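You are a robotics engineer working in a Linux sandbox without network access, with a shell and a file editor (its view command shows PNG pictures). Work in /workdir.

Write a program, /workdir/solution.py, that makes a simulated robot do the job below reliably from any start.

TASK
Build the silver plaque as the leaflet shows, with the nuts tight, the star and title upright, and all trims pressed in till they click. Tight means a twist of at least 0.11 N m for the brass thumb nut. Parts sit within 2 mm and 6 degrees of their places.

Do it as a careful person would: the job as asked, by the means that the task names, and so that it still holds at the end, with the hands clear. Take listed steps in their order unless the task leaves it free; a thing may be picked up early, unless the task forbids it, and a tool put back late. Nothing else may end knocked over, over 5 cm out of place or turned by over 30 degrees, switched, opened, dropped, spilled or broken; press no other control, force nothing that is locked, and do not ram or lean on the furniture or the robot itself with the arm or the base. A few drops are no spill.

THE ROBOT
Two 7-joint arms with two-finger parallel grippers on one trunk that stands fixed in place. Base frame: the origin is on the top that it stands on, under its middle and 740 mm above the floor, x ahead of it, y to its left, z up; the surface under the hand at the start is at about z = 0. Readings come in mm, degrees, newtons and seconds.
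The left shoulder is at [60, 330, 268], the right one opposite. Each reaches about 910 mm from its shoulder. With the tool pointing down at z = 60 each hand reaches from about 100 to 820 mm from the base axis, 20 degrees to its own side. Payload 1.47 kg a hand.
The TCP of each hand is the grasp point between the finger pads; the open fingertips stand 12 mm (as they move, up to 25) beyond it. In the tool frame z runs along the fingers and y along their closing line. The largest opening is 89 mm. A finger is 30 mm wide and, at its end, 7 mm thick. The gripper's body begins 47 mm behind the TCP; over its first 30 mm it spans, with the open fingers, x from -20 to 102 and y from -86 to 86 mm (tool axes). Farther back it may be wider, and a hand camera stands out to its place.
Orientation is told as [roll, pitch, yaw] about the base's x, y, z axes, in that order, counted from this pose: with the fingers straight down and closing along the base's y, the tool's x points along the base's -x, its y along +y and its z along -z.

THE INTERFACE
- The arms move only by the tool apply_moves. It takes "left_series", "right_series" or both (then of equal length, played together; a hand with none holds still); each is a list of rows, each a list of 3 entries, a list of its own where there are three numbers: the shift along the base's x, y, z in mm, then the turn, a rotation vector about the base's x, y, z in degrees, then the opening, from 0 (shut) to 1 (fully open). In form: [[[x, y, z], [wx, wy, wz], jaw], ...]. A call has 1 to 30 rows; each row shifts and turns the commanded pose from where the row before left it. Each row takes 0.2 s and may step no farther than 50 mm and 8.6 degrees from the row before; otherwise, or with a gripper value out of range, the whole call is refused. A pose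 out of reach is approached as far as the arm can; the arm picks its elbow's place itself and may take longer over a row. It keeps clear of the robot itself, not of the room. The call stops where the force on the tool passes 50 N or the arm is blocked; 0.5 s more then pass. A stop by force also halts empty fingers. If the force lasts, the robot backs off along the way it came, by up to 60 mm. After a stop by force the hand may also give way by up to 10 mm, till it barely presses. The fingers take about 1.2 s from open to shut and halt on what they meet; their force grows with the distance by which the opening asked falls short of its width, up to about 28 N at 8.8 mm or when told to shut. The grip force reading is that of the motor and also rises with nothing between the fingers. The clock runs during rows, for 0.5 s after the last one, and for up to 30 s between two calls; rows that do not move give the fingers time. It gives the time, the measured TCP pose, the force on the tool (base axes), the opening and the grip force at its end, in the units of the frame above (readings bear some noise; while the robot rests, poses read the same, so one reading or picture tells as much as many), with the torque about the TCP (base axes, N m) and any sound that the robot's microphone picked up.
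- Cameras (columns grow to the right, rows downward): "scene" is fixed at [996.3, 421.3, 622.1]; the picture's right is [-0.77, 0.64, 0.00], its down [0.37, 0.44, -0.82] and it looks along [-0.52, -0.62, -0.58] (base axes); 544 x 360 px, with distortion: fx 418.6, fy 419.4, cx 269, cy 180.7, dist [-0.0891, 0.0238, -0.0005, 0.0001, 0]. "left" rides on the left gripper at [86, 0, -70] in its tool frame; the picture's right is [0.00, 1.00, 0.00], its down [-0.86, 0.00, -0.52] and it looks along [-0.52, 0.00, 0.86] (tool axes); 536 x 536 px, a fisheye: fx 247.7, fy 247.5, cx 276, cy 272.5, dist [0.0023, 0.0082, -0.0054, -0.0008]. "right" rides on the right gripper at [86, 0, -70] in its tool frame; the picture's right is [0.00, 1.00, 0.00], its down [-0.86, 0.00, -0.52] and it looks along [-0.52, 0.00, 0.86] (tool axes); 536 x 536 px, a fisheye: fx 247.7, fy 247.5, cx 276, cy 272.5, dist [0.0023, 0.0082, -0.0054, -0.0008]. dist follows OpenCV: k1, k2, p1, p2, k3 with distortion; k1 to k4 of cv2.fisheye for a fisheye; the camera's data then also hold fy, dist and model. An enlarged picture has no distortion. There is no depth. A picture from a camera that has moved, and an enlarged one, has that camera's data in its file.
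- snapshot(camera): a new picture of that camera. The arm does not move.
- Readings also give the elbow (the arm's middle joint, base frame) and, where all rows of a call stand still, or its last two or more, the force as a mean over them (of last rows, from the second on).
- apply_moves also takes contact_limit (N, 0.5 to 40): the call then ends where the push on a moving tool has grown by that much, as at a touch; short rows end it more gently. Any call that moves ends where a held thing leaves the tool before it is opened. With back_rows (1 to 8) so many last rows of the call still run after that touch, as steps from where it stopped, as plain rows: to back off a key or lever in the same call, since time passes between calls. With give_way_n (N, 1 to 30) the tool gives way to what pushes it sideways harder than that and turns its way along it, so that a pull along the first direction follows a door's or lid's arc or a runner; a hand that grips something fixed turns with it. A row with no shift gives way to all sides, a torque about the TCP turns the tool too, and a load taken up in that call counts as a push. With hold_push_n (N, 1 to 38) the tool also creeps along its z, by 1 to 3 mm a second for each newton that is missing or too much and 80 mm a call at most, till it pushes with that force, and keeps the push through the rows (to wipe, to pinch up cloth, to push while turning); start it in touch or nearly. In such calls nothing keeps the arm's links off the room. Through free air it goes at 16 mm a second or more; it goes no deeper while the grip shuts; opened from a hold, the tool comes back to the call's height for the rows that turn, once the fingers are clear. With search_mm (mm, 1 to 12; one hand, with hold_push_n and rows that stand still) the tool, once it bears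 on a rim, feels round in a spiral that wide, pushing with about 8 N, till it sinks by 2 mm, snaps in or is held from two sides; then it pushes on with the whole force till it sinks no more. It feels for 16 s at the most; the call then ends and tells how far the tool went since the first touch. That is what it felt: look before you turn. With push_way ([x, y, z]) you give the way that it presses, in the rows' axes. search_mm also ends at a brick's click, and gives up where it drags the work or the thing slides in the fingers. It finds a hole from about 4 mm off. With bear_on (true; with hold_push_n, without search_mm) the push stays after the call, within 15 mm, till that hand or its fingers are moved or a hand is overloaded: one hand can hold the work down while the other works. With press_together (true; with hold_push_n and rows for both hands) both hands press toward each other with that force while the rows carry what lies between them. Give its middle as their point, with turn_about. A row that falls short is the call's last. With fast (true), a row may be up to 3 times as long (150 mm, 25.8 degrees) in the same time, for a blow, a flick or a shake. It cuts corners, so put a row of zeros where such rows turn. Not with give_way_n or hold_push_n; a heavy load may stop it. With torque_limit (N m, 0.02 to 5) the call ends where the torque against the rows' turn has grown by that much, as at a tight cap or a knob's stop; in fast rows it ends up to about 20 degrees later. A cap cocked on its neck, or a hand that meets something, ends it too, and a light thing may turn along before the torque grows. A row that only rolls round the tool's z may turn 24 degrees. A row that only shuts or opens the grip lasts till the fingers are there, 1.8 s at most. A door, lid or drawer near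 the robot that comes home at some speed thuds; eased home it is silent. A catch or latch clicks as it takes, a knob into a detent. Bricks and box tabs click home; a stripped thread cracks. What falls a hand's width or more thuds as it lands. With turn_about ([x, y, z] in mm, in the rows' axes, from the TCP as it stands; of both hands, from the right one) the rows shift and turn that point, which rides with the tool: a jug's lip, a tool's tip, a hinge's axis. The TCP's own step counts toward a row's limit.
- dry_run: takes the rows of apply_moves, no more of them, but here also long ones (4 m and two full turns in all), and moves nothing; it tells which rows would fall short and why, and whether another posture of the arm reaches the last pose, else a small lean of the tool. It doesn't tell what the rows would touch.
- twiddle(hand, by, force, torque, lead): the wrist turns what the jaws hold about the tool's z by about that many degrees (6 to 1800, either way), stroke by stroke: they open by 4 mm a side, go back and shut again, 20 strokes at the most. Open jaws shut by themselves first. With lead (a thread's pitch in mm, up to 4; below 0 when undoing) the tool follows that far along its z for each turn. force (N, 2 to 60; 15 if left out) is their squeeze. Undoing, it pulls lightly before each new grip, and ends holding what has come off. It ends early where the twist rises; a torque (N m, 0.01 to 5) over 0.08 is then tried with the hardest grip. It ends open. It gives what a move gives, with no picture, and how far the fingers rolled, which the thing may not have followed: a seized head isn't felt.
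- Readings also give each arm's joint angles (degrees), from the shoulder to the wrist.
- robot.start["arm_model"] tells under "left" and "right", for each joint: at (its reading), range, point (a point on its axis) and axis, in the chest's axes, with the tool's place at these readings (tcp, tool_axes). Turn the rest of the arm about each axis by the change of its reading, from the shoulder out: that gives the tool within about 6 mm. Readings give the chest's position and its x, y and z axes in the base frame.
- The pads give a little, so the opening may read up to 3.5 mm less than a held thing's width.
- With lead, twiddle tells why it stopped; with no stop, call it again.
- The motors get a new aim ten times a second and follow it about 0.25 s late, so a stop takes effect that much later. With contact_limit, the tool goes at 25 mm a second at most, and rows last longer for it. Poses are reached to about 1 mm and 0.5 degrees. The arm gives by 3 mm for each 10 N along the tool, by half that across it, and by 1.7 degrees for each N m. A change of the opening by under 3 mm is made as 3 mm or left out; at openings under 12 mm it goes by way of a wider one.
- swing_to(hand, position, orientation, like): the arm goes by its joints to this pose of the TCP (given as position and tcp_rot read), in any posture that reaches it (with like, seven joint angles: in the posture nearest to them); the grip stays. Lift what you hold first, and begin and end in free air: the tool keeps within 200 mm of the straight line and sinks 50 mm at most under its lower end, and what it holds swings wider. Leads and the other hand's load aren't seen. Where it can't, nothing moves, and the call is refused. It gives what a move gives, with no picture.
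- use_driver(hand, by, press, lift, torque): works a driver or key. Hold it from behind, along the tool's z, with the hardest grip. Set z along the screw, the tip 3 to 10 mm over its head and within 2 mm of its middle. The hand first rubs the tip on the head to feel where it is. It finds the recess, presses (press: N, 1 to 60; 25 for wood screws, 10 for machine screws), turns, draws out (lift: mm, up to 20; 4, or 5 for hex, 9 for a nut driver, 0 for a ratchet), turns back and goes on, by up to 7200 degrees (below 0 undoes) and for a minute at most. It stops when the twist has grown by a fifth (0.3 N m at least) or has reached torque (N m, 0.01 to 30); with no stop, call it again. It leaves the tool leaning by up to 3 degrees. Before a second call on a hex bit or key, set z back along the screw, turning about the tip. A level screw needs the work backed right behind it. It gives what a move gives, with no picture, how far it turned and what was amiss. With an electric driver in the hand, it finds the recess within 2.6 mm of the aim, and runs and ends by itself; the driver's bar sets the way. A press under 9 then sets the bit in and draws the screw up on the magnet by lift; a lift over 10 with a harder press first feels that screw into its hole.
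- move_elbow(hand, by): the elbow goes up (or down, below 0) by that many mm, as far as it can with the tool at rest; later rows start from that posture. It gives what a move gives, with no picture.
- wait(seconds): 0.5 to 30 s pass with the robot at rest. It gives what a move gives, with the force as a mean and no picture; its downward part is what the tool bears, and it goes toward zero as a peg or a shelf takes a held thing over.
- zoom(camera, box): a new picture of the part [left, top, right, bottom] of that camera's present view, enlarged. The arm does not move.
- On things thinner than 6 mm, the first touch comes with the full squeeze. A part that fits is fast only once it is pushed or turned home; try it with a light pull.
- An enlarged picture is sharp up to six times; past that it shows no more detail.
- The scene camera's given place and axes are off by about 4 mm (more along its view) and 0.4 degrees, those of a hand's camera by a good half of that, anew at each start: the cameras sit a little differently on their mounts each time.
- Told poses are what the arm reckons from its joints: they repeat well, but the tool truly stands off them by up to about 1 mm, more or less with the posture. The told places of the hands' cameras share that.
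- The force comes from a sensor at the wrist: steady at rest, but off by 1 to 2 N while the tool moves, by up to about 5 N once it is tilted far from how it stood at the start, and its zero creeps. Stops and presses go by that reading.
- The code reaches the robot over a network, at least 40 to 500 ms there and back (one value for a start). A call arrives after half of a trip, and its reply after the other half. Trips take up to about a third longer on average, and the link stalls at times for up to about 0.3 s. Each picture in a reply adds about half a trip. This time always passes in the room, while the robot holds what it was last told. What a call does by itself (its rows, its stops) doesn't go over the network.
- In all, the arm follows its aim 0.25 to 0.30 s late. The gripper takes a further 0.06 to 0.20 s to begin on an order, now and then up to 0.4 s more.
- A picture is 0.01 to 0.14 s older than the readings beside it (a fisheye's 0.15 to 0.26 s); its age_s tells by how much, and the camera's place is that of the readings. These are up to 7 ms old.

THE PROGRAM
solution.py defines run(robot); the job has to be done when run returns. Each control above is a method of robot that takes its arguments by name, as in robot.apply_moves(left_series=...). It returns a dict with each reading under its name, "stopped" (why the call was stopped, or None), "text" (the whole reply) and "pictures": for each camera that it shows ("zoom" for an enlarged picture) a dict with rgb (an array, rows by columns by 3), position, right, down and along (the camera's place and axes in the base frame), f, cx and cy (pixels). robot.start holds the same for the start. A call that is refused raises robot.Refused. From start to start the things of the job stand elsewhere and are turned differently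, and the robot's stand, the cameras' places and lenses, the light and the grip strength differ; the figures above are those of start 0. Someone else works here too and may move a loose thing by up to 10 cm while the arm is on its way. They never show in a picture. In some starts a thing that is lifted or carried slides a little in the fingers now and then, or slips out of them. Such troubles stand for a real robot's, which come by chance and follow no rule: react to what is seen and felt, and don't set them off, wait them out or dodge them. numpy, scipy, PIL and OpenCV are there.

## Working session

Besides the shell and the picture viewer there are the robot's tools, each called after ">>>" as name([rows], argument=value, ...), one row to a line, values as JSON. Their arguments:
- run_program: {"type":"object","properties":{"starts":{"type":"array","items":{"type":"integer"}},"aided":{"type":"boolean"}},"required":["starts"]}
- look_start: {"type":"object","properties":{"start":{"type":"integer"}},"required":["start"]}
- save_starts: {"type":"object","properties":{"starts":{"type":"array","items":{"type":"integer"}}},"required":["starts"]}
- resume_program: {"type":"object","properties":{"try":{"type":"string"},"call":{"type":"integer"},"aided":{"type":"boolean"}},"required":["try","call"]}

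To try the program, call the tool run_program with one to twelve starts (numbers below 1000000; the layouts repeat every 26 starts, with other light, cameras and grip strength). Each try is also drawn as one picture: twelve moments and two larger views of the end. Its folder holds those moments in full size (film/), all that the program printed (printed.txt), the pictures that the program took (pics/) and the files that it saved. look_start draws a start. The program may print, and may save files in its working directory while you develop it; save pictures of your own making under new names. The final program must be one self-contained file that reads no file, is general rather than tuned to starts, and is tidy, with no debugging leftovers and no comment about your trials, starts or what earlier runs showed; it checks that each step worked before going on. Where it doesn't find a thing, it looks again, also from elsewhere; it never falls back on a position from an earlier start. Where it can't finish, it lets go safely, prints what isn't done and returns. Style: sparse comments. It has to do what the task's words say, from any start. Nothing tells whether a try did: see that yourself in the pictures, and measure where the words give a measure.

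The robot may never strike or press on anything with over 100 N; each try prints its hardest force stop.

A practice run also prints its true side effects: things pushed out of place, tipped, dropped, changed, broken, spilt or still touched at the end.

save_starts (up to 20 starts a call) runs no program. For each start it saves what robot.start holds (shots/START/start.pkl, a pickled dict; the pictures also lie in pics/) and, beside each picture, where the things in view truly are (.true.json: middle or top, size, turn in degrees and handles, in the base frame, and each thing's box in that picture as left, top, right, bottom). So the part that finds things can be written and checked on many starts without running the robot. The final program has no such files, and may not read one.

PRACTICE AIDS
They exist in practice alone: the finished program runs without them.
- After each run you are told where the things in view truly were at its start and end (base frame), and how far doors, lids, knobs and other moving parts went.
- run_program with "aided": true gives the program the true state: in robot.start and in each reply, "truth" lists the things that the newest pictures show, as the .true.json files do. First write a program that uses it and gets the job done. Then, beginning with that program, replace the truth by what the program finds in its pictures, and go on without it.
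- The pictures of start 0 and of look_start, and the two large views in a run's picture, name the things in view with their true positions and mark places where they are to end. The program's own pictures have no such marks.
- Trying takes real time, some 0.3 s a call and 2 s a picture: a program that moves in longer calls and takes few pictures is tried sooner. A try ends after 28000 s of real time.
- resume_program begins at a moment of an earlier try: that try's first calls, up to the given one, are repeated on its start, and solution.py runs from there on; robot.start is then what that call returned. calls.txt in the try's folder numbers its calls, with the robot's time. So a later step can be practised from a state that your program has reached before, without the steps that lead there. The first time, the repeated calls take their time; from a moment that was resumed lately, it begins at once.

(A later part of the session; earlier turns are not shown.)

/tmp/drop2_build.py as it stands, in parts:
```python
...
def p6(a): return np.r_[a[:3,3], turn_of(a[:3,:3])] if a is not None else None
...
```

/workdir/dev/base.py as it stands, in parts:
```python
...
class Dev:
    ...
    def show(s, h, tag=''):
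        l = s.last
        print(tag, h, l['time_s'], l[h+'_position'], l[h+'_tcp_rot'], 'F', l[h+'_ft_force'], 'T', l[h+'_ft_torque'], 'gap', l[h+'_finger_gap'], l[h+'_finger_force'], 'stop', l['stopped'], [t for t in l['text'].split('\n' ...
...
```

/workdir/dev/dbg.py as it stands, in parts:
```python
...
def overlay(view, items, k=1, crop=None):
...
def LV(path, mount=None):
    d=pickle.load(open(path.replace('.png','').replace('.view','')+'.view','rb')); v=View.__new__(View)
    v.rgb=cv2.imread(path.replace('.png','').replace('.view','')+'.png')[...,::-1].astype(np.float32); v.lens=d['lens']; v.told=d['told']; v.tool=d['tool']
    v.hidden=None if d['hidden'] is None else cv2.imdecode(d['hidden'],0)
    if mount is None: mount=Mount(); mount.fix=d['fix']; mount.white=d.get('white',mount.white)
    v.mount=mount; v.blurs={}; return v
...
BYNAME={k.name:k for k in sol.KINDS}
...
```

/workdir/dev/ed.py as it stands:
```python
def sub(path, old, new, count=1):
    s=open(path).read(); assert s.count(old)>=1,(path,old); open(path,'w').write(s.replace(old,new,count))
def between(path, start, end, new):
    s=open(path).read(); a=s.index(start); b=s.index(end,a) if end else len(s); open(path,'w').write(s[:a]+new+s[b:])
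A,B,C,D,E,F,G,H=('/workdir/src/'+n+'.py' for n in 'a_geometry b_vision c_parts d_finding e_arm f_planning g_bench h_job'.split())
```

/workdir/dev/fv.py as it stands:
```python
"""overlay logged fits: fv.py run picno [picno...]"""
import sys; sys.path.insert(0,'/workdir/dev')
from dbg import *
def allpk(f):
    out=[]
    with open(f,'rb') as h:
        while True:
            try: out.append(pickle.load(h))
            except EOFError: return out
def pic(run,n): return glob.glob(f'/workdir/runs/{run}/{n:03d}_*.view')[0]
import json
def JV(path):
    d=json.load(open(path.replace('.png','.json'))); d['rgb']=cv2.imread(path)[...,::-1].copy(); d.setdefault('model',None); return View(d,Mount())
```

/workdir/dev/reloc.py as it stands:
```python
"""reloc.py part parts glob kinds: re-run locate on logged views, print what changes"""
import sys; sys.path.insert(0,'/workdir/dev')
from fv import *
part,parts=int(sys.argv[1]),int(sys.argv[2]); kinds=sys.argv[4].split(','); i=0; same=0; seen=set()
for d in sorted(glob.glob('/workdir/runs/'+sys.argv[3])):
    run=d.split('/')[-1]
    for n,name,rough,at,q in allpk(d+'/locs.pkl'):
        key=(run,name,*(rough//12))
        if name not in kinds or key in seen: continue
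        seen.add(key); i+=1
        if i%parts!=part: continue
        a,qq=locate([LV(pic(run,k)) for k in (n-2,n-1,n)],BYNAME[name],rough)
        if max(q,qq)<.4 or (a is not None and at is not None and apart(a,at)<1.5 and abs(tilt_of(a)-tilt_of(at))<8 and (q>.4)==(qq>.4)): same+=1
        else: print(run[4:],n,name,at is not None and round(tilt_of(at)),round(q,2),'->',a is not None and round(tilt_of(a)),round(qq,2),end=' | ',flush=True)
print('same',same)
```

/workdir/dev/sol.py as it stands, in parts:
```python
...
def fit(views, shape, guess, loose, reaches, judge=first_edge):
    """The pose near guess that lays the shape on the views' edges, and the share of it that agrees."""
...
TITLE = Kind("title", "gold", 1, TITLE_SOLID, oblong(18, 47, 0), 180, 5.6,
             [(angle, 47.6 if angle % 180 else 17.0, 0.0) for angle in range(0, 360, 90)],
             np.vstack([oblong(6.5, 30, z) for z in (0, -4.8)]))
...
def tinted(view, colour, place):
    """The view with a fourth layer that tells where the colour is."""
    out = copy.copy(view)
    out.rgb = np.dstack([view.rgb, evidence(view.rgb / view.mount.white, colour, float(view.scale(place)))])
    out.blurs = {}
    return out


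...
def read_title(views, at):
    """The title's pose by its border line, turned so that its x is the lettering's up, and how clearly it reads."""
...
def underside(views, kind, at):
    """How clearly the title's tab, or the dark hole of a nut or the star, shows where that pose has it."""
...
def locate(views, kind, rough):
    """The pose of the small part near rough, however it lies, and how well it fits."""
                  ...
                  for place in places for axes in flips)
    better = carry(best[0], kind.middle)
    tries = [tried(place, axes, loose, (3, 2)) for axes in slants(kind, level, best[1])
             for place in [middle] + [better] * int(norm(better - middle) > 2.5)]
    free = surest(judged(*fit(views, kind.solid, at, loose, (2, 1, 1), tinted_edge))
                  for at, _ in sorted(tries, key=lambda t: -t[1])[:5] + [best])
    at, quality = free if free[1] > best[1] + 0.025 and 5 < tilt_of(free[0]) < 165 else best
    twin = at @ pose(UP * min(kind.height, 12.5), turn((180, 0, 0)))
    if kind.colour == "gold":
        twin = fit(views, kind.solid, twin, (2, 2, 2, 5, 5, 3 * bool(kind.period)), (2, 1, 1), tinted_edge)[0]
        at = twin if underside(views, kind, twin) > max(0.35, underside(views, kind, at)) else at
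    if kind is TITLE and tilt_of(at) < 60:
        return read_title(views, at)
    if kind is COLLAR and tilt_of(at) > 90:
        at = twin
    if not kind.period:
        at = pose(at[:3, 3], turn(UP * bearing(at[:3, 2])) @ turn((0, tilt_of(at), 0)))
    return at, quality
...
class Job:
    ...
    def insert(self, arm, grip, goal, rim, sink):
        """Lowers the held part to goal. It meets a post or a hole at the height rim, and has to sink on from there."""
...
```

```bash
cd /workdir && sed -n 301,600p src/h_job.py
```

```text
            return rim - carry(arm.at, grip.held[:3, 3])[2]

        wanted = max(sink, rim - bottom - 1.2) if grip.kind in (*GEMS, TITLE) else sink
        if arm.feel(8.5) and sunk() < wanted:
            arm.press(9, lambda: sunk() > wanted)
        if sunk() < sink:
            arm.search(3.5)
        if sunk() < sink:
            raise Trouble(f"the {grip.kind.name} does not go in")
        if sunk() > 4 and arm.at[2, 3] > goal[2, 3] + 1:
            arm.feel(arm.at[2, 3] - goal[2, 3] + 1, 3.0, 2.0)

    @staticmethod
    def touch(arm, point, yaw, above, opening=0.0):
        """How far over the point the fingertips meet something."""
        goal = pose(point + UP * tip_reach(opening), tool_axes(yaw))
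        arm.travel(shifted(goal, UP * above), opening)
        arm.feel(above + 4, 2.0, 1.8)
        return arm.at[2, 3] - goal[2, 3]

    def square_yaw(self, arm, turned):
        """A yaw that is turned by so much against the plaque, or by half a turn more."""
        middle = arm.middle(self.bench.plaque[:3, 3])
        return middle + wrap(yaw_of(self.bench.plaque) + turned - middle, 180)

    def bring(self, arm, grip, seat, target, rim, sink, yaw):
        """Lowers the held part onto its seat, with the hand as near to that yaw as room allows."""
        bench, kind = self.bench, grip.kind

        def best(yaw):
            options = placings(arm, grip, bench.plaque @ seat, bench.obstacles())
            if not options or -grip.held[2, 2] < np.cos(np.radians(4 if kind is NUT else 12)):
                raise Trouble(f"the {kind.name} has shifted in the fingers")
            return max(options, key=lambda o: o[0] - abs(wrap(yaw_of_tool(o[1]) - yaw)) / 100)[1]

        bench.see_plaque(arm)
        above = shifted(best(yaw), UP * (POST_TOP + (40 if kind in SHEETS else 20) - seat[2, 3]))
        arm.travel(above, then=[pose(above[:3, 3], tool_axes(yaw - FIRST_TURN))] * (kind is NUT))
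        # Part and seat are measured from one place, so that the camera's errors cancel.
        self.check_held(arm, grip)
        bench.sight(arm, target)
        self.insert(arm, grip, best(yaw_of_tool(arm.aim)), rim, sink)
        if not kind.period:
            grip.held[1, 3] = 0
        dragged = (arm.at @ grip.held - bench.plaque @ seat)[:3, 3]
        bench.plaque = shifted(bench.plaque, dragged * (1, 1, 0))

    def lay(self, sheet):
        """Lays the sheet on the stack and pats it, on its ends too if it lies high."""
        arm, bench = self.right, self.bench
        self.park(self.left)
        if sheet in bench.laid:
            bench.see_plaque(arm)
        else:
            self.drop_in(sheet)
        for k, x in enumerate((0, 0) if sheet is MIRROR else (-22, 58, -56, -22)):
            point = carry(bench.plaque @ sheet.seat, (x, 0, sheet.height))
            high = self.touch(arm, point, self.square_yaw(arm, 90), POST_TOP + 8 - point[2], 20 * (sheet is MIRROR))
            if high > 2:
                arm.press(8)
            arm.rise()
            if k == 0 and high < 2:
                break
        if not -2.5 <= high <= 2:
            bench.laid.remove(sheet)
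            bench.sheets[sheet] = shifted(bench.plaque @ sheet.seat, UP * max(high, 0))
            raise Trouble(f"the {sheet.name} is {high:.1f} mm off its height")

    def drop_in(self, sheet):
        """Takes the sheet by its edges and lets it down over its posts, unless it is there already."""
        arm, bench = self.right, self.bench
        at = bench.see_sheet(arm, sheet)
        if at[2, 3] != CARD_REST:
            bench.see_plaque(arm)
        off = inverse(bench.plaque @ sheet.seat) @ at
        if norm(off[:3, 3]) < 2.5 and abs(wrap(yaw_of(off), sheet.period)) < 4 and tilt_of(off) < 2 and not bench.upturned:
            del bench.sheets[sheet]
            return bench.laid.append(sheet)
        obstacles = bench.obstacles(sheet)
        grip = self.choose(placeable(arm, sheet_grips(arm, sheet, at, obstacles), bench.plaque @ sheet.seat, obstacles))
        if not grip:
            raise Trouble(f"the {sheet.name} lies where it cannot be gripped")
        arm.travel(shifted(grip.goal, -35 * grip.goal[:3, 2]), grip.opening)
        self.take(arm, grip, 10)
        del bench.sheets[sheet]
        if tilt_of(at) > 3:
            arm.go(pose((*arm.aim[:2, 3], SAFE_HEIGHT + 2.5 * min(tilt_of(at), 35)), arm.aim[:3, :3]))
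        if bench.upturned:
            lay = grip.goal @ grip.held
            arm, grip = self.left, self.hand_over(arm, self.left)
            grip.goal = lay @ inverse(grip.held)
        self.bring(arm, grip, sheet.seat, corner_posts(CORNERS, LEDGE), PIN_TOP if sheet is MIRROR else POST_TOP, 3.5,
                   yaw_of_tool(arm.aim))
        bench.laid.append(sheet)
        self.release(arm, 6)
        self.park(self.left)

    def has(self, kind, seat):
        return any(other is kind and at is seat for other, at in self.bench.fitted)

    def forget(self, seat):
        self.bench.fitted = [(kind, at) for kind, at in self.bench.fitted if at is not seat]

    def height_on(self, kind, seat):
        """How far over its seat the collar or nut on that post stands, by touch."""
        arm, top = self.left, carry(self.bench.plaque @ seat, UP * kind.height)
        if kind is NUT:
            return self.touch(arm, top, self.sweep(seat)[0], 16)
        return self.touch(arm, top, yaw_of_tool(arm.aim), 12, 9.5)

    def is_on(self, kind, seat):
        """Whether that post has its collar or nut; after trouble, one may have come off it or fallen onto it."""
        if self.stale:
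            self.bench.see_plaque(self.left)
            self.forget(seat)
            if self.height_on(kind, seat) > -2.5:
                self.bench.fitted.append((kind, seat))
            self.left.rise()
        return self.has(kind, seat)

    def put_collar(self, seat):
        arm, bench = self.left, self.bench
        if not self.is_on(COLLAR, seat):
            self.bring(arm, self.fetch(COLLAR, seat), seat, corner_posts([seat[:2, 3]], LEDGE), POST_TOP, 3.5, 90)
            bench.fitted.append((COLLAR, seat))
            self.release(arm, 6)
        high = self.height_on(COLLAR, seat)
        if high > 2:
            arm.press(10)
        arm.rise()
        if abs(high) > 2.5:
            raise Trouble(f"the collar is {high:.1f} mm off its height")

    def sweep(self, seat):
        """The first and the last yaw of a stroke over that post."""
        arm, place = self.left, carry(self.bench.plaque @ seat, UP * 28)
        yaws = list(arm.middle(place) + np.arange(140, -141, -10))
        obstacles = self.bench.obstacles()
        free = list(itertools.takewhile(
            lambda yaw: obstacles.hand_room(pose(place + UP * 20, tool_axes(yaw)), 24) > 5, yaws[6:]))
        return yaws[0], free[-1] if free else yaws[6]

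    def put_nut(self, seat):
        arm, bench = self.left, self.bench
        if not self.is_on(NUT, seat):
            self.start_nut(seat)
        high = self.height_on(NUT, seat)
        arm.rise(8)
        if high < -2.5:
            raise Trouble("the nut is not on its post")
        self.screw_down(seat, max(high, 0))
        bench.see_plaque(arm)
        high = self.touch(arm, carry(bench.plaque @ seat, UP * NUT.height), 90, 10)
        arm.rise()
        if abs(high) > 2:
            raise Trouble(f"the nut is {high:.1f} mm off its height")

    def start_nut(self, seat):
        """Sets a nut on its post and gives it a first turn about its own axis."""
        arm = self.left
        (first, last), lead = self.sweep(seat), shifted(seat, UP * (NUT_LEAD - NUT_BASE))
        grip = self.fetch(NUT, lead)
        self.bring(arm, grip, lead, corner_posts([seat[:2, 3]], NUT_BASE), POST_TOP, 1.2, first - 10)
        self.bench.fitted.append((NUT, seat))
        arm.load = None
        centre = inverse(pose(grip.held[:3, 3]))
        base, now = carry(arm.aim, grip.held[:3, 3]) - UP * 1.2, first + wrap(yaw_of_tool(arm.aim) - first + 150) - 150
        goals = [pose(base, tool_axes(yaw)) @ centre for yaw in np.arange(now, max(last, now - FIRST_TURN), -8)]
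        arm.play(arm.rows(goals), goals[-1], torque_limit=0.15)
        self.release(arm, 7)

    def screw_down(self, seat, high):
        """Turns the nut down from that height over its seat, stroke by stroke, until it is tight."""
        arm, width = self.left, NUT.ways[0][1]
        first, last = self.sweep(seat)
        count = int(np.ceil((first - last) / 23))
        angle, lead = (first - last) / count, (first - last) / 360

        def start():
            return pose(carry(self.bench.plaque @ seat, UP * (max(high, 0) + 3.5 + tip_reach(width))), tool_axes(first))

        arm.travel(shifted(start(), UP * 16), width + 7, [pose(start()[:3, 3], tool_axes(last))])
        arm.settle(shifted(start(), UP * 16), 0.35)
        if arm.feel(16, 4, 2.5):
            raise Trouble("the fingers do not get round the nut")
        for _ in range(int(4000 / (first - last))):
            shut, sink = width - 3, np.clip(high, 0, lead)
            rows = [arm.row(opening=shut), arm.row(-1.6 * UP, opening=shut)]
            rows += [arm.row(by=-angle * UP, opening=shut)] * count
            rows += [arm.row(), arm.row((1.6 - sink) * UP)] + [arm.row(by=angle * UP)] * count
            high -= lead
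            if arm.play(rows, start(), torque_limit=0.11) or high < -2:
                arm.grip(width + 7)
                arm.go(pose(start()[:3, 3], tool_axes(yaw_of_tool(arm.aim))), start())
                tight = self.clinch(arm)
                arm.grip(width + 7)
                if tight:
                    return arm.rise()
                arm.go(pose(start()[:3, 3], tool_axes(yaw_of_tool(arm.aim))), start())
        raise Trouble("the nut does not get tight")

    @staticmethod
    def clinch(arm):
        """Turns slowly with the hardest grip, pushing so that the plaque stays; tells whether the twist held twice."""
        arm.grip(0)
        stops = 0
        for _ in range(7):
            rows = [arm.row(-2.5 * UP)] + [arm.row(by=-2 * UP)] * 8 + [arm.row(2.5 * UP)]
            stopped = arm.play(rows, torque_limit=0.17)
            stops = stops + 1 if stopped and "torque" in stopped else 0
            if stops == 2:
                return True
        return False

    def put_trim(self, kind, seat):
        arm, bench = self.left, self.bench
        if not self.has(kind, seat) and not self.fell_in(kind, seat):
            grip, self.clicks = self.fetch(kind, seat), self.rig.clicks
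            target, rim = (MIDDLE_POST, PIN_TOP) if kind is STAR else (FRONT_FACE, FRONT + kind.depth)
            self.bring(arm, grip, seat, target, rim, 2.0, 90)
            bench.fitted.append((kind, seat))
            self.release(arm, 4.5)
        place = self.check_trim(kind, seat)
        yaw = self.square_yaw(arm, 90 if kind is TITLE else 0)
        high = self.touch(arm, carry(place, UP * kind.height), yaw, 12)
        if high < 3:
            arm.press(42, lambda: self.rig.clicks > self.clicks)
        arm.rise()
        if self.rig.clicks == self.clicks:
            high = self.touch(arm, carry(place, UP * kind.height), yaw, 8)
            arm.rise()
            if high > 1:
                raise Trouble(f"the {kind.name} has not gone home")
            print(f"{kind.name}: it is down, but no click was heard")

    def fell_in(self, kind, seat):
        """Whether a loose trim has dropped into its place; if so, it counts as put there."""
        self.refresh()
        for part in self.bench.loose:
            off = inverse(self.bench.plaque @ seat) @ part.at
            turned = wrap(yaw_of(off), 72 if kind is STAR else 360) if kind.period else 0
            if part.kind is kind and norm(off[:2, 3]) < 1.5 and off[2, 3] < 3.5 and tilt_of(off) < 6 and abs(turned) < 4:
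                self.bench.loose.remove(part)
                self.bench.fitted.append((kind, seat))
                self.clicks = self.rig.clicks
                return True
        return False

    def check_trim(self, kind, seat):
        """The trim's pose, after a look that shows it in its place and the right way up."""
        arm, bench = self.left, self.bench
        bench.see_plaque(arm)
        place = bench.plaque @ seat
        view = tinted(arm.look(around(carry(place, kind.points), 14)), kind.colour, place[:3, 3])
        at, quality = fit([view], kind.solid, place, (1.5, 1.5, 0, 0, 0, 5 * bool(kind.period)), (3, 2, 1, 1), tinted_edge)
        if kind is TITLE:
            reading, clearness = read_title([view], at)
            at = at @ flat(0, 0, 0, 180 * (clearness > 0.3 and reading[:3, 0] @ at[:3, 0] < 0))
        if quality < 0.3 or abs(yaw_of(inverse(place) @ at)) > 5:
            self.forget(seat)
            raise Trouble(f"the {kind.name} is not in its place")
        return at


def run(robot):
    job = Job(robot)
    steps = job.steps()
    while steps and job.persist(*steps[0]):
        steps.pop(0)
    for arm in (job.right, job.left):
        job.persist(f"parking the {arm.side} hand", job.park, arm)
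    print("Not done: " + ", ".join(step[0] for step in steps) if steps else "The plaque is built.")
```

```bash
cd /workdir && cat dev/dbg.py | head -60; cat dev/trace.py; cat dev/drop2.py; cat dev/drop.py; cat dev/full.py; cat dev/plan.sh; cat build.sh
```

```text
import sys; sys.path.insert(0,'/workdir'); sys.path.insert(0,'/workdir/dev')
from sol import *
import pickle, glob, json
from vis import load, loadj
from mont import mont
np.set_printoptions(precision=2, suppress=True, linewidth=160)
def V(path, mount): return View(load(path), mount)
def overlay(view, items, k=1, crop=None):
    im = cv2.resize(view.rgb[..., 2::-1].astype(np.uint8), None, fx=k, fy=k, interpolation=cv2.INTER_CUBIC)
    allp=[]
    for (shape, at), col in zip(items, [(0,255,255),(255,0,255),(0,0,255),(255,255,0)]*9):
        p, t = shape.contour(carry(inverse(at), view.place)); u = (view.project(carry(at, p)) + .5) * k - .5; allp.append(u)
        for q in u:
            if abs(q).max()<1e4: cv2.circle(im, tuple(int(round(v*8)) for v in q), 5, col, -1, cv2.LINE_AA, 3)
    if crop:
        u=np.concatenate(allp); c=(u.min(0)+u.max(0))/2; r=(u.max(0)-u.min(0)).max()/2*crop
        im=cv2.getRectSubPix(im,(int(2*r),int(2*r)),tuple(map(float,c)))
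    return im
def p6(a): return np.r_[a[:3,3], turn_of(a[:3,:3])]
def show(ims, cols=3, size=500): mont('/workdir/v/a.png', ims, cols, size)
def rect(hx,hy,c=0,cx=0,cy=0,z=0):
    p=[(hx,hy-c),(hx-c,hy),(-hx+c,hy),(-hx,hy-c),(-hx,-hy+c),(-hx+c,-hy),(hx-c,-hy),(hx,-hy+c)] if c else [(hx,hy),(-hx,hy),(-hx,-hy),(hx,-hy)]
    return np.array([(x+cx,y+cy,z) for x,y in p],float)
def rectify(view, at, x0,x1,y0,y1,z=0,res=0.1,grid=5):
    X,Y=np.meshgrid(np.arange(x0,x1,res),np.arange(y1,y0,-res))
    im=cv2.remap(view.rgb,*view.project(carry(at,np.stack([X,Y,X*0+z],-1))).astype(np.float32).transpose(2,0,1),cv2.INTER_CUBIC)
    im=np.clip(im,0,255).astype(np.uint8)[...,::-1].copy()
    if grid:
        for x in np.arange(np.ceil(x0/grid)*grid,x1,grid):
            for y in np.arange(np.ceil(y0/grid)*grid,y1,grid):
                cv2.circle(im,(int(round((x-x0)/res)),int(round((y1-y)/res))),2 if (x%(2*grid)==0 and y%(2*grid)==0) else 1,(0,255,255) if x or y else (0,0,255),-1)
    return im
def LV(path, mount=None):
    d=pickle.load(open(path.replace('.png','').replace('.view','')+'.view','rb')); v=View.__new__(View)
    v.rgb=cv2.imread(path.replace('.png','').replace('.view','')+'.png')[...,::-1].astype(np.float32); v.lens=d['lens']; v.told=d['told']; v.tool=d['tool']
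    v.hidden=None if d['hidden'] is None else cv2.imdecode(d['hidden'],0)
    if mount is None: mount=Mount(); mount.fix=d['fix']; mount.white=d.get('white',mount.white)
    v.mount=mount; v.blurs={}; return v
def rundir(i): return f'/workdir/runs/005_start{i}' if i<2 else f'/workdir/runs/006_start{i}' if i<14 else f'/workdir/runs/007_start{i}'

import sol
BYNAME={k.name:k for k in sol.KINDS}
def captures(run):
    found,white=pickle.load(open(run+'/found.pkl','rb'))
    for n,(k,s,a) in enumerate(found):
        vs=[LV(f) for f in sorted(glob.glob(f'{run}/*_p{n:02d}_*.view'))]
        for v in vs: v.mount.white=white
        yield n,BYNAME[k],a,vs


# ---- dev only ----
import pickle as _pickle, time as _time, sys as _sys, os as _os, traceback as _tb
np.set_printoptions(precision=2, suppress=True, linewidth=200)
_T0=_time.time(); _N=[0]; _C=[0]; _KEEP=True
def p6(a): return np.r_[a[:3,3], turn_of(a[:3,:3])] if a is not None else None
def pp(a): return None if a is None else f'{a[:3,3]} tilt {tilt_of(a):.0f} yaw {yaw_of(a):.1f}'
def log(*a): print(*a, file=open('log.txt','a'), flush=True)
def _who(skip=()):
    f=_sys._getframe(2); names=[]
    while f and len(names)<3:
        n=f.f_code.co_name
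        if n in ('persist','run'): break
        if not n.startswith(('<','_')) and n not in ('call','ask','picture','play','look','wrapped'): names.append(n)
        f=f.f_back
    return '<'.join(names)
_ask=Rig.ask
def _ask2(self,name,**a):
    r=_ask(self,name,**a); _C[0]+=1
    if name not in ('zoom','snapshot'):
        h='left' if 'left_series' in a or a.get('hand')=='left' else 'right'
        extra=[t[:46] if 'as much as was asked' in t or 'torque grew' in t else t[:260] for t in r['text'].split('\n') if t and not t.startswith(('left_','right_','chest','time_s','left joints','right joints'))]
        log(f'#{_C[0]} {r["time_s"]:.0f}s',h[0],_who(),len(a.get(h+'_series',())),r[h+'_position'],r[h+'_tcp_rot'],'F',r[h+'_ft_force'],'Tz',r[h+'_ft_torque'][2],'gap',r[h+'_finger_gap'],r[h+'_finger_force'],'q',[round(v) for v in r[h+'_joint angles']],extra or '')
    return r
Rig.ask=_ask2
_look=Arm.look
def _look2(self,points=None):
    view=_look(self,points); _N[0]+=1; n=f'{_N[0]:03d}_'+_who().split('<')[0]
    cv2.imwrite(n+'.png', view.rgb[..., 2::-1].astype(np.uint8))
    _pickle.dump(dict(lens=view.lens, told=view.told, fix=view.mount.fix, white=view.mount.white, hidden=cv2.imencode('.png',view.hidden)[1], tool=view.tool), open(n+'.view','wb'))
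    log('   pic',n); return view
Arm.look=_look2
_fit=fit
def fit(views,shape,guess,loose,reaches,judge=first_edge):
    at,q=_fit(views,shape,guess,loose,reaches,judge); w=_who()
    if not any(x in w for x in ('locate','tried','read_title','locate_sheet')): log('   fit',w,pp(at),'d',np.r_[at[:3,3]-guess[:3,3],turn_of(at[:3,:3]@guess[:3,:3].T)],'q %.2f'%q); _pickle.dump((_N[0],w,guess,at,q),open('fits.pkl','ab'))
    return at,q
_cal=calibrate
def calibrate(views,*a):
    at,q=_cal(views,*a); log('   calibrate',pp(at),'q %.2f'%q,p6(views[0].mount.fix)); return at,q
_loc=locate
def locate(views,kind,rough):
    at,q=_loc(views,kind,rough); log('   LOCATE',kind.name,pp(at),'q %.2f'%q,'from',rough); _pickle.dump((_N[0],kind.name,rough,at,q),open('locs.pkl','ab')); return at,q
_ls=locate_sheet
def locate_sheet(views,sheet,rough):
    at,q=_ls(views,sheet,rough); log('   LOCSHEET',sheet.name,pp(at),'q %.2f'%q,'from',pp(rough)); _pickle.dump((_N[0],sheet.name,rough,at,q),open('locs.pkl','ab')); return at,q
_take=Job.take
def _take2(self,arm,grip,above):
    log('   TAKE',grip.kind.name,grip.goal[:3,3],'yaw %.0f'%yaw_of_tool(grip.goal),'held',grip.held[:3,3],'open',grip.opening,'score %.1f'%grip.score); return _take(self,arm,grip,above)
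Job.take=_take2
_NAMES={k.name:k for k in KINDS+SHEETS}
def dump(job):
    b=job.bench
    return dict(calls=_C[0],fix=[(a.mount.fix,a.mount.white) for a in (job.left,job.right)],plaque=b.plaque,tray=b.tray,sheets={s.name:a for s,a in b.sheets.items()},laid=[s.name for s in b.laid],loose=[(p.kind.name,p.at,p.quality,p.misses) for p in b.loose],fitted=[(k.name,s) for k,s in b.fitted],stale=job.stale)
def restore(job,d):
    b=job.bench
    for a,(f,w) in zip((job.left,job.right),d['fix']): a.mount.fix,a.mount.white=f,w
    b.plaque,b.tray=d['plaque'],d['tray']; job.left.mount.known=job.right.mount.known=True; job.stale=d['stale']; _C[0]=d['calls']
    b.sheets={_NAMES[n]:a for n,a in d['sheets'].items()}; b.laid=[_NAMES[n] for n in d['laid']]; b.fitted=[(_NAMES[n],s) for n,s in d['fitted']]
    b.loose=[Part(_NAMES[n],a,q) for n,a,q,m in d['loose']]
_persist=Job.persist; _S=[0]
def _persist2(self,name,step,*a):
    log(f'==== step {_S[0]} {name} after call {_C[0]} real {_time.time()-_T0:.0f}'); _pickle.dump(dump(self),open(f'state{_S[0]:02d}.pkl','wb')); _S[0]+=1
    def wrapped(*a):
        try: return step(*a)
        except Trouble as t: log('!!!! TROUBLE',t,[f.name for f in _tb.extract_tb(t.__traceback__)][1:]); raise
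    return _persist(self,name,wrapped,*a)
Job.persist=_persist2
class Resumed:
    def __init__(s,robot):
        s.r=robot; pics={c:robot.snapshot(camera=c)['pictures'][c] for c in ('left','right')}
        s.start=dict(robot.wait(seconds=0.5)); s.start['pictures']=pics; s.start['arm_model']=_pickle.load(open('/workdir/shots/0/start.pkl','rb'))['arm_model']
    def __getattr__(s,n): return getattr(s.r,n)
def run_steps(robot,first=0,last=99,state=None):
    job=Job(Resumed(robot) if state else robot)
    if state: restore(job,_pickle.load(open(state,'rb'))); _S[0]=first; _C[0]+=3
    steps=job.steps()[first:last]
    while steps and job.persist(*steps[0]): steps.pop(0)
    _pickle.dump(dump(job),open(f'state{_S[0]:02d}.pkl','wb')); log(f'==== end after call {_C[0]} real {_time.time()-_T0:.0f}')
    print('left:',[s[0] for s in steps],'calls',_C[0],'real',round(_time.time()-_T0)); return job
_free=Job.free
def _free2(self,part):
    t=_time.process_time(); log('   FREE',part.kind.name,pp(part.at),'in plaque',carry(inverse(self.bench.plaque),part.at[:3,3])); r=_free(self,part); log('   FREED',r,'cpu %.0f'%(_time.process_time()-t)); return r
Job.free=_free2


# ---- dev only: lets small parts go on the way ----
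def run(robot):
    job=Job(robot); L=job.left
    rng=np.random.default_rng(7+int(abs(robot.start['pictures']['scene']['position'][0])*10)); left=[None]; done={}
    play=L.play
    def play2(rows,aim=None,**o):
        if left[0] is not None and L.load and not o and L.aim[2,3]>60 or left[0] is not None and L.load and not o and len(rows)>4:
            moving=[k for k,r in enumerate(rows) if norm(np.array(r[0]))>3 or norm(np.array(r[1]))>3]
            if len(moving)>left[0]:
                k=moving[left[0]]+1; left[0]=None; g=L.load; L.load=None; L.opening=g.width+5
                play(rows[:k]+[[r[0],r[1],L.opening/89] for r in rows[k:k+2]]+[L.row()]*3)
                log('   DROP',g.kind.name,'at',L.at[:3,3],'in plaque',carry(inverse(job.bench.plaque),L.at[:3,3])); raise Trouble('dropped on purpose')
            left[0]-=len(moving)
        return play(rows,aim,**o)
    L.play=play2
    bring=job.bring
    def bring2(arm,grip,seat,*a):
        key=tuple(seat[:3,3].round())
        if arm is L and grip.kind in KINDS and done.get(key,0)<(2 if grip.kind.period else 1):
            done[key]=done.get(key,0)+1; left[0]=int(rng.integers(1,12)) if rng.random()<0.8 else None
        try: return bring(arm,grip,seat,*a)
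        finally: left[0]=None
    job.bring=bring2
    failed=set()
    try:
        for s in job.steps():
            if s[0] in failed or (s[0]=='nut' and 'collar' in failed): _S[0]+=1; continue
            if not job.persist(*s):
                print('FAILED',s[0]); failed.add(s[0])
                if s[0] not in [k.name for k in KINDS]: break
        job.bench.see_plaque(L); L.look(carry(job.bench.plaque,around(oblong(134,90,46))))
    except Exception: log(_tb.format_exc()); raise
    finally: log(f'==== end after call {_C[0]} real {_time.time()-_T0:.0f}')
def run(robot):
    job=Job(robot); b=job.bench; R=job.right; L=job.left
    rng=np.random.default_rng(int(abs(robot.start['pictures']['scene']['position'][0])*10)); dropped=set()
    def ready():
        b.spot_sheets(b.overview(R,470,-300)); b.find_tray(); job.change_hands(); b.see_plaque(R)
    job.persist('ready',ready)
    see=b.see_plaque
    def see2(arm):
        g=arm.load
        if g and g.kind not in dropped:
            dropped.add(g.kind); u=rng.uniform(0.4,2.0)
            A=upright(arm.aim,112); B_=overhead(arm,b.plaque[:3,3]); C_=shifted(b.plaque@g.kind.seat@inverse(g.held),UP*(POST_TOP+40-g.kind.seat[2,3]))
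            a,c,t=(A,B_,u) if u<1 else (B_,C_,u-1)
            ys=[arm.middle(p[:3,3])+wrap(yaw_of_tool(p)-arm.middle(p[:3,3])) for p in (a,c)]
            arm.travel(pose(a[:3,3]+t*(c[:3,3]-a[:3,3]),tool_axes(ys[0]+t*(ys[1]-ys[0]))))
            arm.load=None; arm.grip(arm.gap+4); arm.play([arm.row()]*4,arm.aim); log('   DROP',g.kind.name,'u %.2f'%u,arm.at[:3,3])
            raise Trouble('dropped on purpose')
        see(arm)
    b.see_plaque=see2
    for s in SHEETS:
        if not job.persist(s.name,job.lay,s): print('FAILED',s.name); break
    R.look_from(overhead(R,b.plaque[:3,3],200)); log(f'==== end after call {_C[0]} real {_time.time()-_T0:.0f}')
_run=run; _park=Job.park
def _park2(self,arm):
    if arm is self.left and self.bench.fitted:
        try:
            self.bench.see_plaque(arm); arm.look(carry(self.bench.plaque,around(oblong(134,90,46))))
        except Trouble: pass
    _park(self,arm)
Job.park=_park2
def run(robot):
    try: _run(robot)
    except Exception: log(_tb.format_exc()); raise
    finally: log(f'==== end after call {_C[0]} real {_time.time()-_T0:.0f}')
#!/bin/bash
# usage: plan.sh run first last [run first last ...]  -> writes dev/resume.py, prints the call numbers
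python3 - "$@" <<'P'
import sys,pickle
a=sys.argv[1:]; plan=[]
for run,first,last in zip(a[::3],a[1::3],a[2::3]):
    st=f'/workdir/runs/{run}/state{int(first):02d}.pkl'; n=pickle.load(open(st,'rb'))['calls']
    t=float(open(f'/workdir/runs/{run}/calls.txt').read().split('\n')[n-1].split()[1]); plan.append((t,int(first),int(last),st)); print(run,'call',n,'t',t)
open('/workdir/dev/resume.py','w').write(f'''
def run(robot):
    t,first,last,state=min({plan},key=lambda p:abs(p[0]-robot.start['time_s']))
    run_steps(robot,first,last,state)
''')
P
#!/bin/bash
# usage: build.sh [dev entry files...]
cd /workdir; cat src/*.py "$@" > solution.py; cat src/*.py > dev/sol.py; python3 -m py_compile solution.py && wc -l solution.py
```

```bash
cd /workdir && cat > /tmp/chk1.py <<'E'
import sys; sys.path.insert(0,'/workdir/dev')
from fv import *
ims=[]
for run,n in (('034_start2',19),('034_start18',267),('034_start4',427),('034_start11',379)):
    for m,name,rough,at,q in allpk(f'/workdir/runs/{run}/locs.pkl'):
        if m==n:
            vs=[LV(pic(run,k)) for k in (n-2,n-1,n)]; K=BYNAME[name]
            a,qq=locate(vs,K,rough); print(run,n,name,p6(at),q,p6(a),qq,underside([tinted(v,'gold',rough) for v in vs],K,a))
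            ims+=[overlay(v,[(K.solid,a)],2,1.5) for v in vs]
show(ims,6,300)
E
python3 /tmp/chk1.py
```

```text
034_start2 19 title [404.33 304.77   4.64 -19.86  25.7   73.94] 0.7090064500748399 [405.09 307.93  11.04 124.35  97.37 -34.7 ] 0.8761981867475827 0.42068559607680805
034_start18 267 title [406.84 156.82   4.92  25.77  28.8  -79.  ] 0.6945835733135823 [ 407.57  152.39   11.65  -99.44 -114.51  -29.96] 0.8987927136781433 0.36348653018995153
034_start4 427 star [452.32 169.52   6.27  25.95  -1.22  32.63] 0.8436981375612285 [ 453.44  165.05   15.89 -148.04  -44.1    -1.65] 0.8436981375612285 0.62220645
034_start11 379 star [440.6  170.72   8.62  22.33   0.54  -7.15] 0.8961821885013304 [ 440.44  166.65   18.52 -124.13  102.76   19.32] 0.8972016641470848 0.53989756
```

View /workdir/v/a.png

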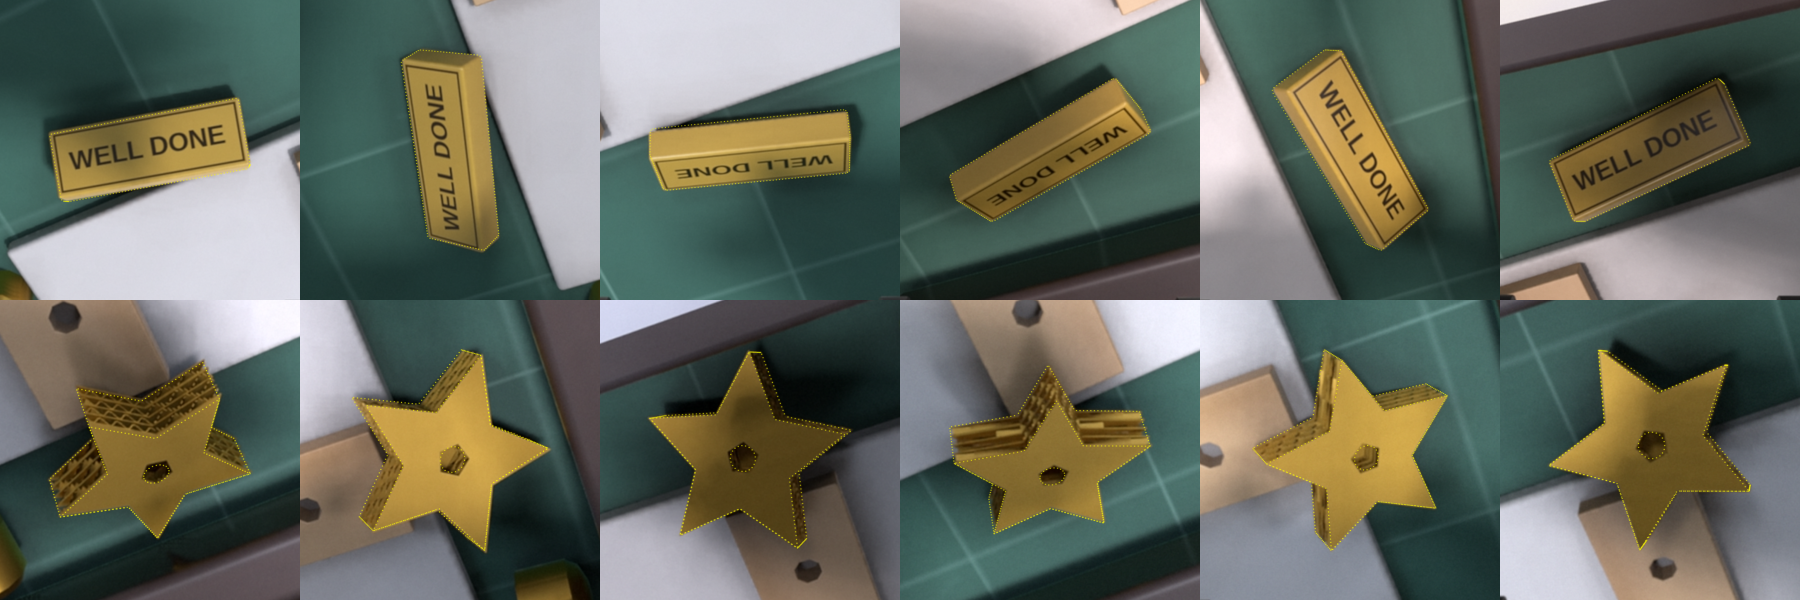

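```bash
cd /workdir && python3 - <<'E'
import sys; sys.path.insert(0,'dev')
from ed import *
sub(D,'''    if kind.colour == "gold":
        twin = fit(''','''    legible = kind is TITLE and read_title(views, at)[1] > 0.3
    if kind.colour == "gold" and not legible:
        twin = fit(''')
E
./build.sh && python3 /tmp/chk1.py && ls runs | sed 's/_start.*//' | uniq -c | tr '\n' ' '; (python3 dev/reloc.py 0 2 '03[12]_*' nut,star,title > /tmp/r0.txt & python3 dev/reloc.py 1 2 '03[12]_*' nut,star,title > /tmp/r1.txt; wait) ; cat /tmp/r0.txt /tmp/r1.txt
```

```text
2142 solution.py
034_start2 19 title [404.33 304.77   4.64 -19.86  25.7   73.94] 0.7090064500748399 [404.33 304.77   4.64 -19.86  25.7   73.94] 0.7090064500748399 0.0
034_start18 267 title [406.84 156.82   4.92  25.77  28.8  -79.  ] 0.6945835733135823 [406.84 156.82   4.92  25.77  28.8  -79.  ] 0.6945835733135823 0.0
034_start4 427 star [452.32 169.52   6.27  25.95  -1.22  32.63] 0.8436981375612285 [ 453.44  165.05   15.89 -148.04  -44.1    -1.65] 0.8436981375612285 0.62220645
034_start11 379 star [440.6  170.72   8.62  22.33   0.54  -7.15] 0.8961821885013304 [ 440.44  166.65   18.52 -124.13  102.76   19.32] 0.8972016641470848 0.53989756
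      1 003       1 004       2 005      12 006      12 007       1 008       1 009       1 010       1 011       1 012       6 013       1 014       1 015       1 016       1 017       4 018       8 019       1 020       1 021       8 022      12 023       1 024       1 025       1 026       1 027       1 028       1 029       1 030      12 031      12 032      12 033      12 034 Traceback (most recent call last):
  File "/workdir/dev/reloc.py", line 7, in <module>
    for n,name,rough,at,q in allpk(d+'/locs.pkl'):
                             ~~~~~^^^^^^^^^^^^^^^
  File "/workdir/dev/fv.py", line 6, in allpk
    with open(f,'rb') as h:
         ~~~~^^^^^^^^
FileNotFoundError: [Errno 2] No such file or directory: '/workdir/runs/031_start51/locs.pkl'
Traceback (most recent call last):
  File "/workdir/dev/reloc.py", line 7, in <module>
    for n,name,rough,at,q in allpk(d+'/locs.pkl'):
                             ~~~~~^^^^^^^^^^^^^^^
  File "/workdir/dev/fv.py", line 6, in allpk
    with open(f,'rb') as h:
         ~~~~^^^^^^^^
FileNotFoundError: [Errno 2] No such file or directory: '/workdir/runs/031_start51/locs.pkl'
```

```bash
cd /workdir && ls runs/031_start51 | head; ls runs/032_*/locs.pkl | wc -l; sed -i 's/^    out=\[\]$/    out=[]\n    if not glob.glob(f): return out/' dev/fv.py && (timeout 550 python3 dev/reloc.py 0 2 '03[12]_*' nut,star,title > /tmp/r0.txt 2>&1 & timeout 550 python3 dev/reloc.py 1 2 '03[12]_*' nut,star,title > /tmp/r1.txt 2>&1; wait) ; cat /tmp/r0.txt /tmp/r1.txt; du -sh runs; df -h . | tail -1
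```

```text
0
same 0
same 0
11G	runs
/dev/vda        252G   13G   69G  16% /ls: cannot access 'runs/032_*/locs.pkl': No such file or directory
```

```bash
cd /workdir && ls runs/032_start60 runs/031_start51 2>&1| head -20; for d in 023 030 031 032 033 034; do echo $d $(ls runs/${d}_*/locs.pkl 2>/dev/null| wc -l) $(ls runs/${d}_*/*.view 2>/dev/null| wc -l); done; ls -d runs/03[12]*
```

```text
ls: cannot access 'runs/032_start60': No such file or directory
runs/031_start51:
023 12 2298
030 1 19
031 0 0
032 0 0
033 12 5663
034 12 7232
runs/031_start51
runs/031_start52
runs/031_start53
runs/031_start54
runs/031_start55
runs/031_start56
runs/031_start57
runs/031_start58
runs/031_start59
runs/031_start60
runs/031_start61
runs/031_start62
runs/032_start63
runs/032_start64
runs/032_start65
runs/032_start66
runs/032_start67
runs/032_start68
runs/032_start69
runs/032_start70
runs/032_start71
runs/032_start72
runs/032_start78
runs/032_start82
```

```bash
cd /workdir && (timeout 560 python3 dev/reloc.py 0 2 '0[23]3_*' nut,star,title > /tmp/r0.txt 2>&1 & timeout 560 python3 dev/reloc.py 1 2 '0[23]3_*' nut,star,title > /tmp/r1.txt 2>&1; wait) ; cat /tmp/r0.txt; echo; cat /tmp/r1.txt
```

```text
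start20 199 nut 0 0.83 -> 179 0.83 | start20 221 nut 0 0.81 -> 180 0.81 | same 110

start20 210 nut 0 0.81 -> 180 0.81 | start8 210 nut 0 0.81 -> 179 0.81 | same 111
```

```bash
cd /workdir && ls -d runs/0[23]3_start{20,8} ; cat > /tmp/chk1.py <<'E'
import sys; sys.path.insert(0,'/workdir/dev')
from fv import *
ims=[]
for run,n in [a.split(':') for a in sys.argv[1:]]:
    n=int(n)
    for m,name,rough,at,q in allpk(f'/workdir/runs/{run}/locs.pkl'):
        if m==n:
            vs=[LV(pic(run,k)) for k in (n-2,n-1,n)]; K=BYNAME[name]
            a,qq=locate(vs,K,rough); print(run,n,name,p6(at),round(q,2),p6(a),round(qq,2))
            ims+=[overlay(v,[(K.solid,a)],2,1.8) for v in vs]
show(ims,6,250)
E
python3 /tmp/chk1.py 033_start20:199 033_start20:221 033_start8:210 023_start20:199 023_start8:210
```

```text
runs/033_start20
runs/033_start8
033_start20 199 nut [411.24 322.32   9.92   0.     0.     0.  ] 0.83 [411.21 322.3   21.76 -61.32 168.65   0.31] 0.83
033_start20 221 nut [407.64 324.59  10.18   0.     0.     0.  ] 0.81 [407.63 324.6   22.    13.96 179.3   -0.02] 0.81
033_start8 210 nut [448.54  53.13   4.41   0.     0.     0.  ] 0.81 [448.48  53.15  16.23  23.12 177.84  -0.14] 0.81
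```

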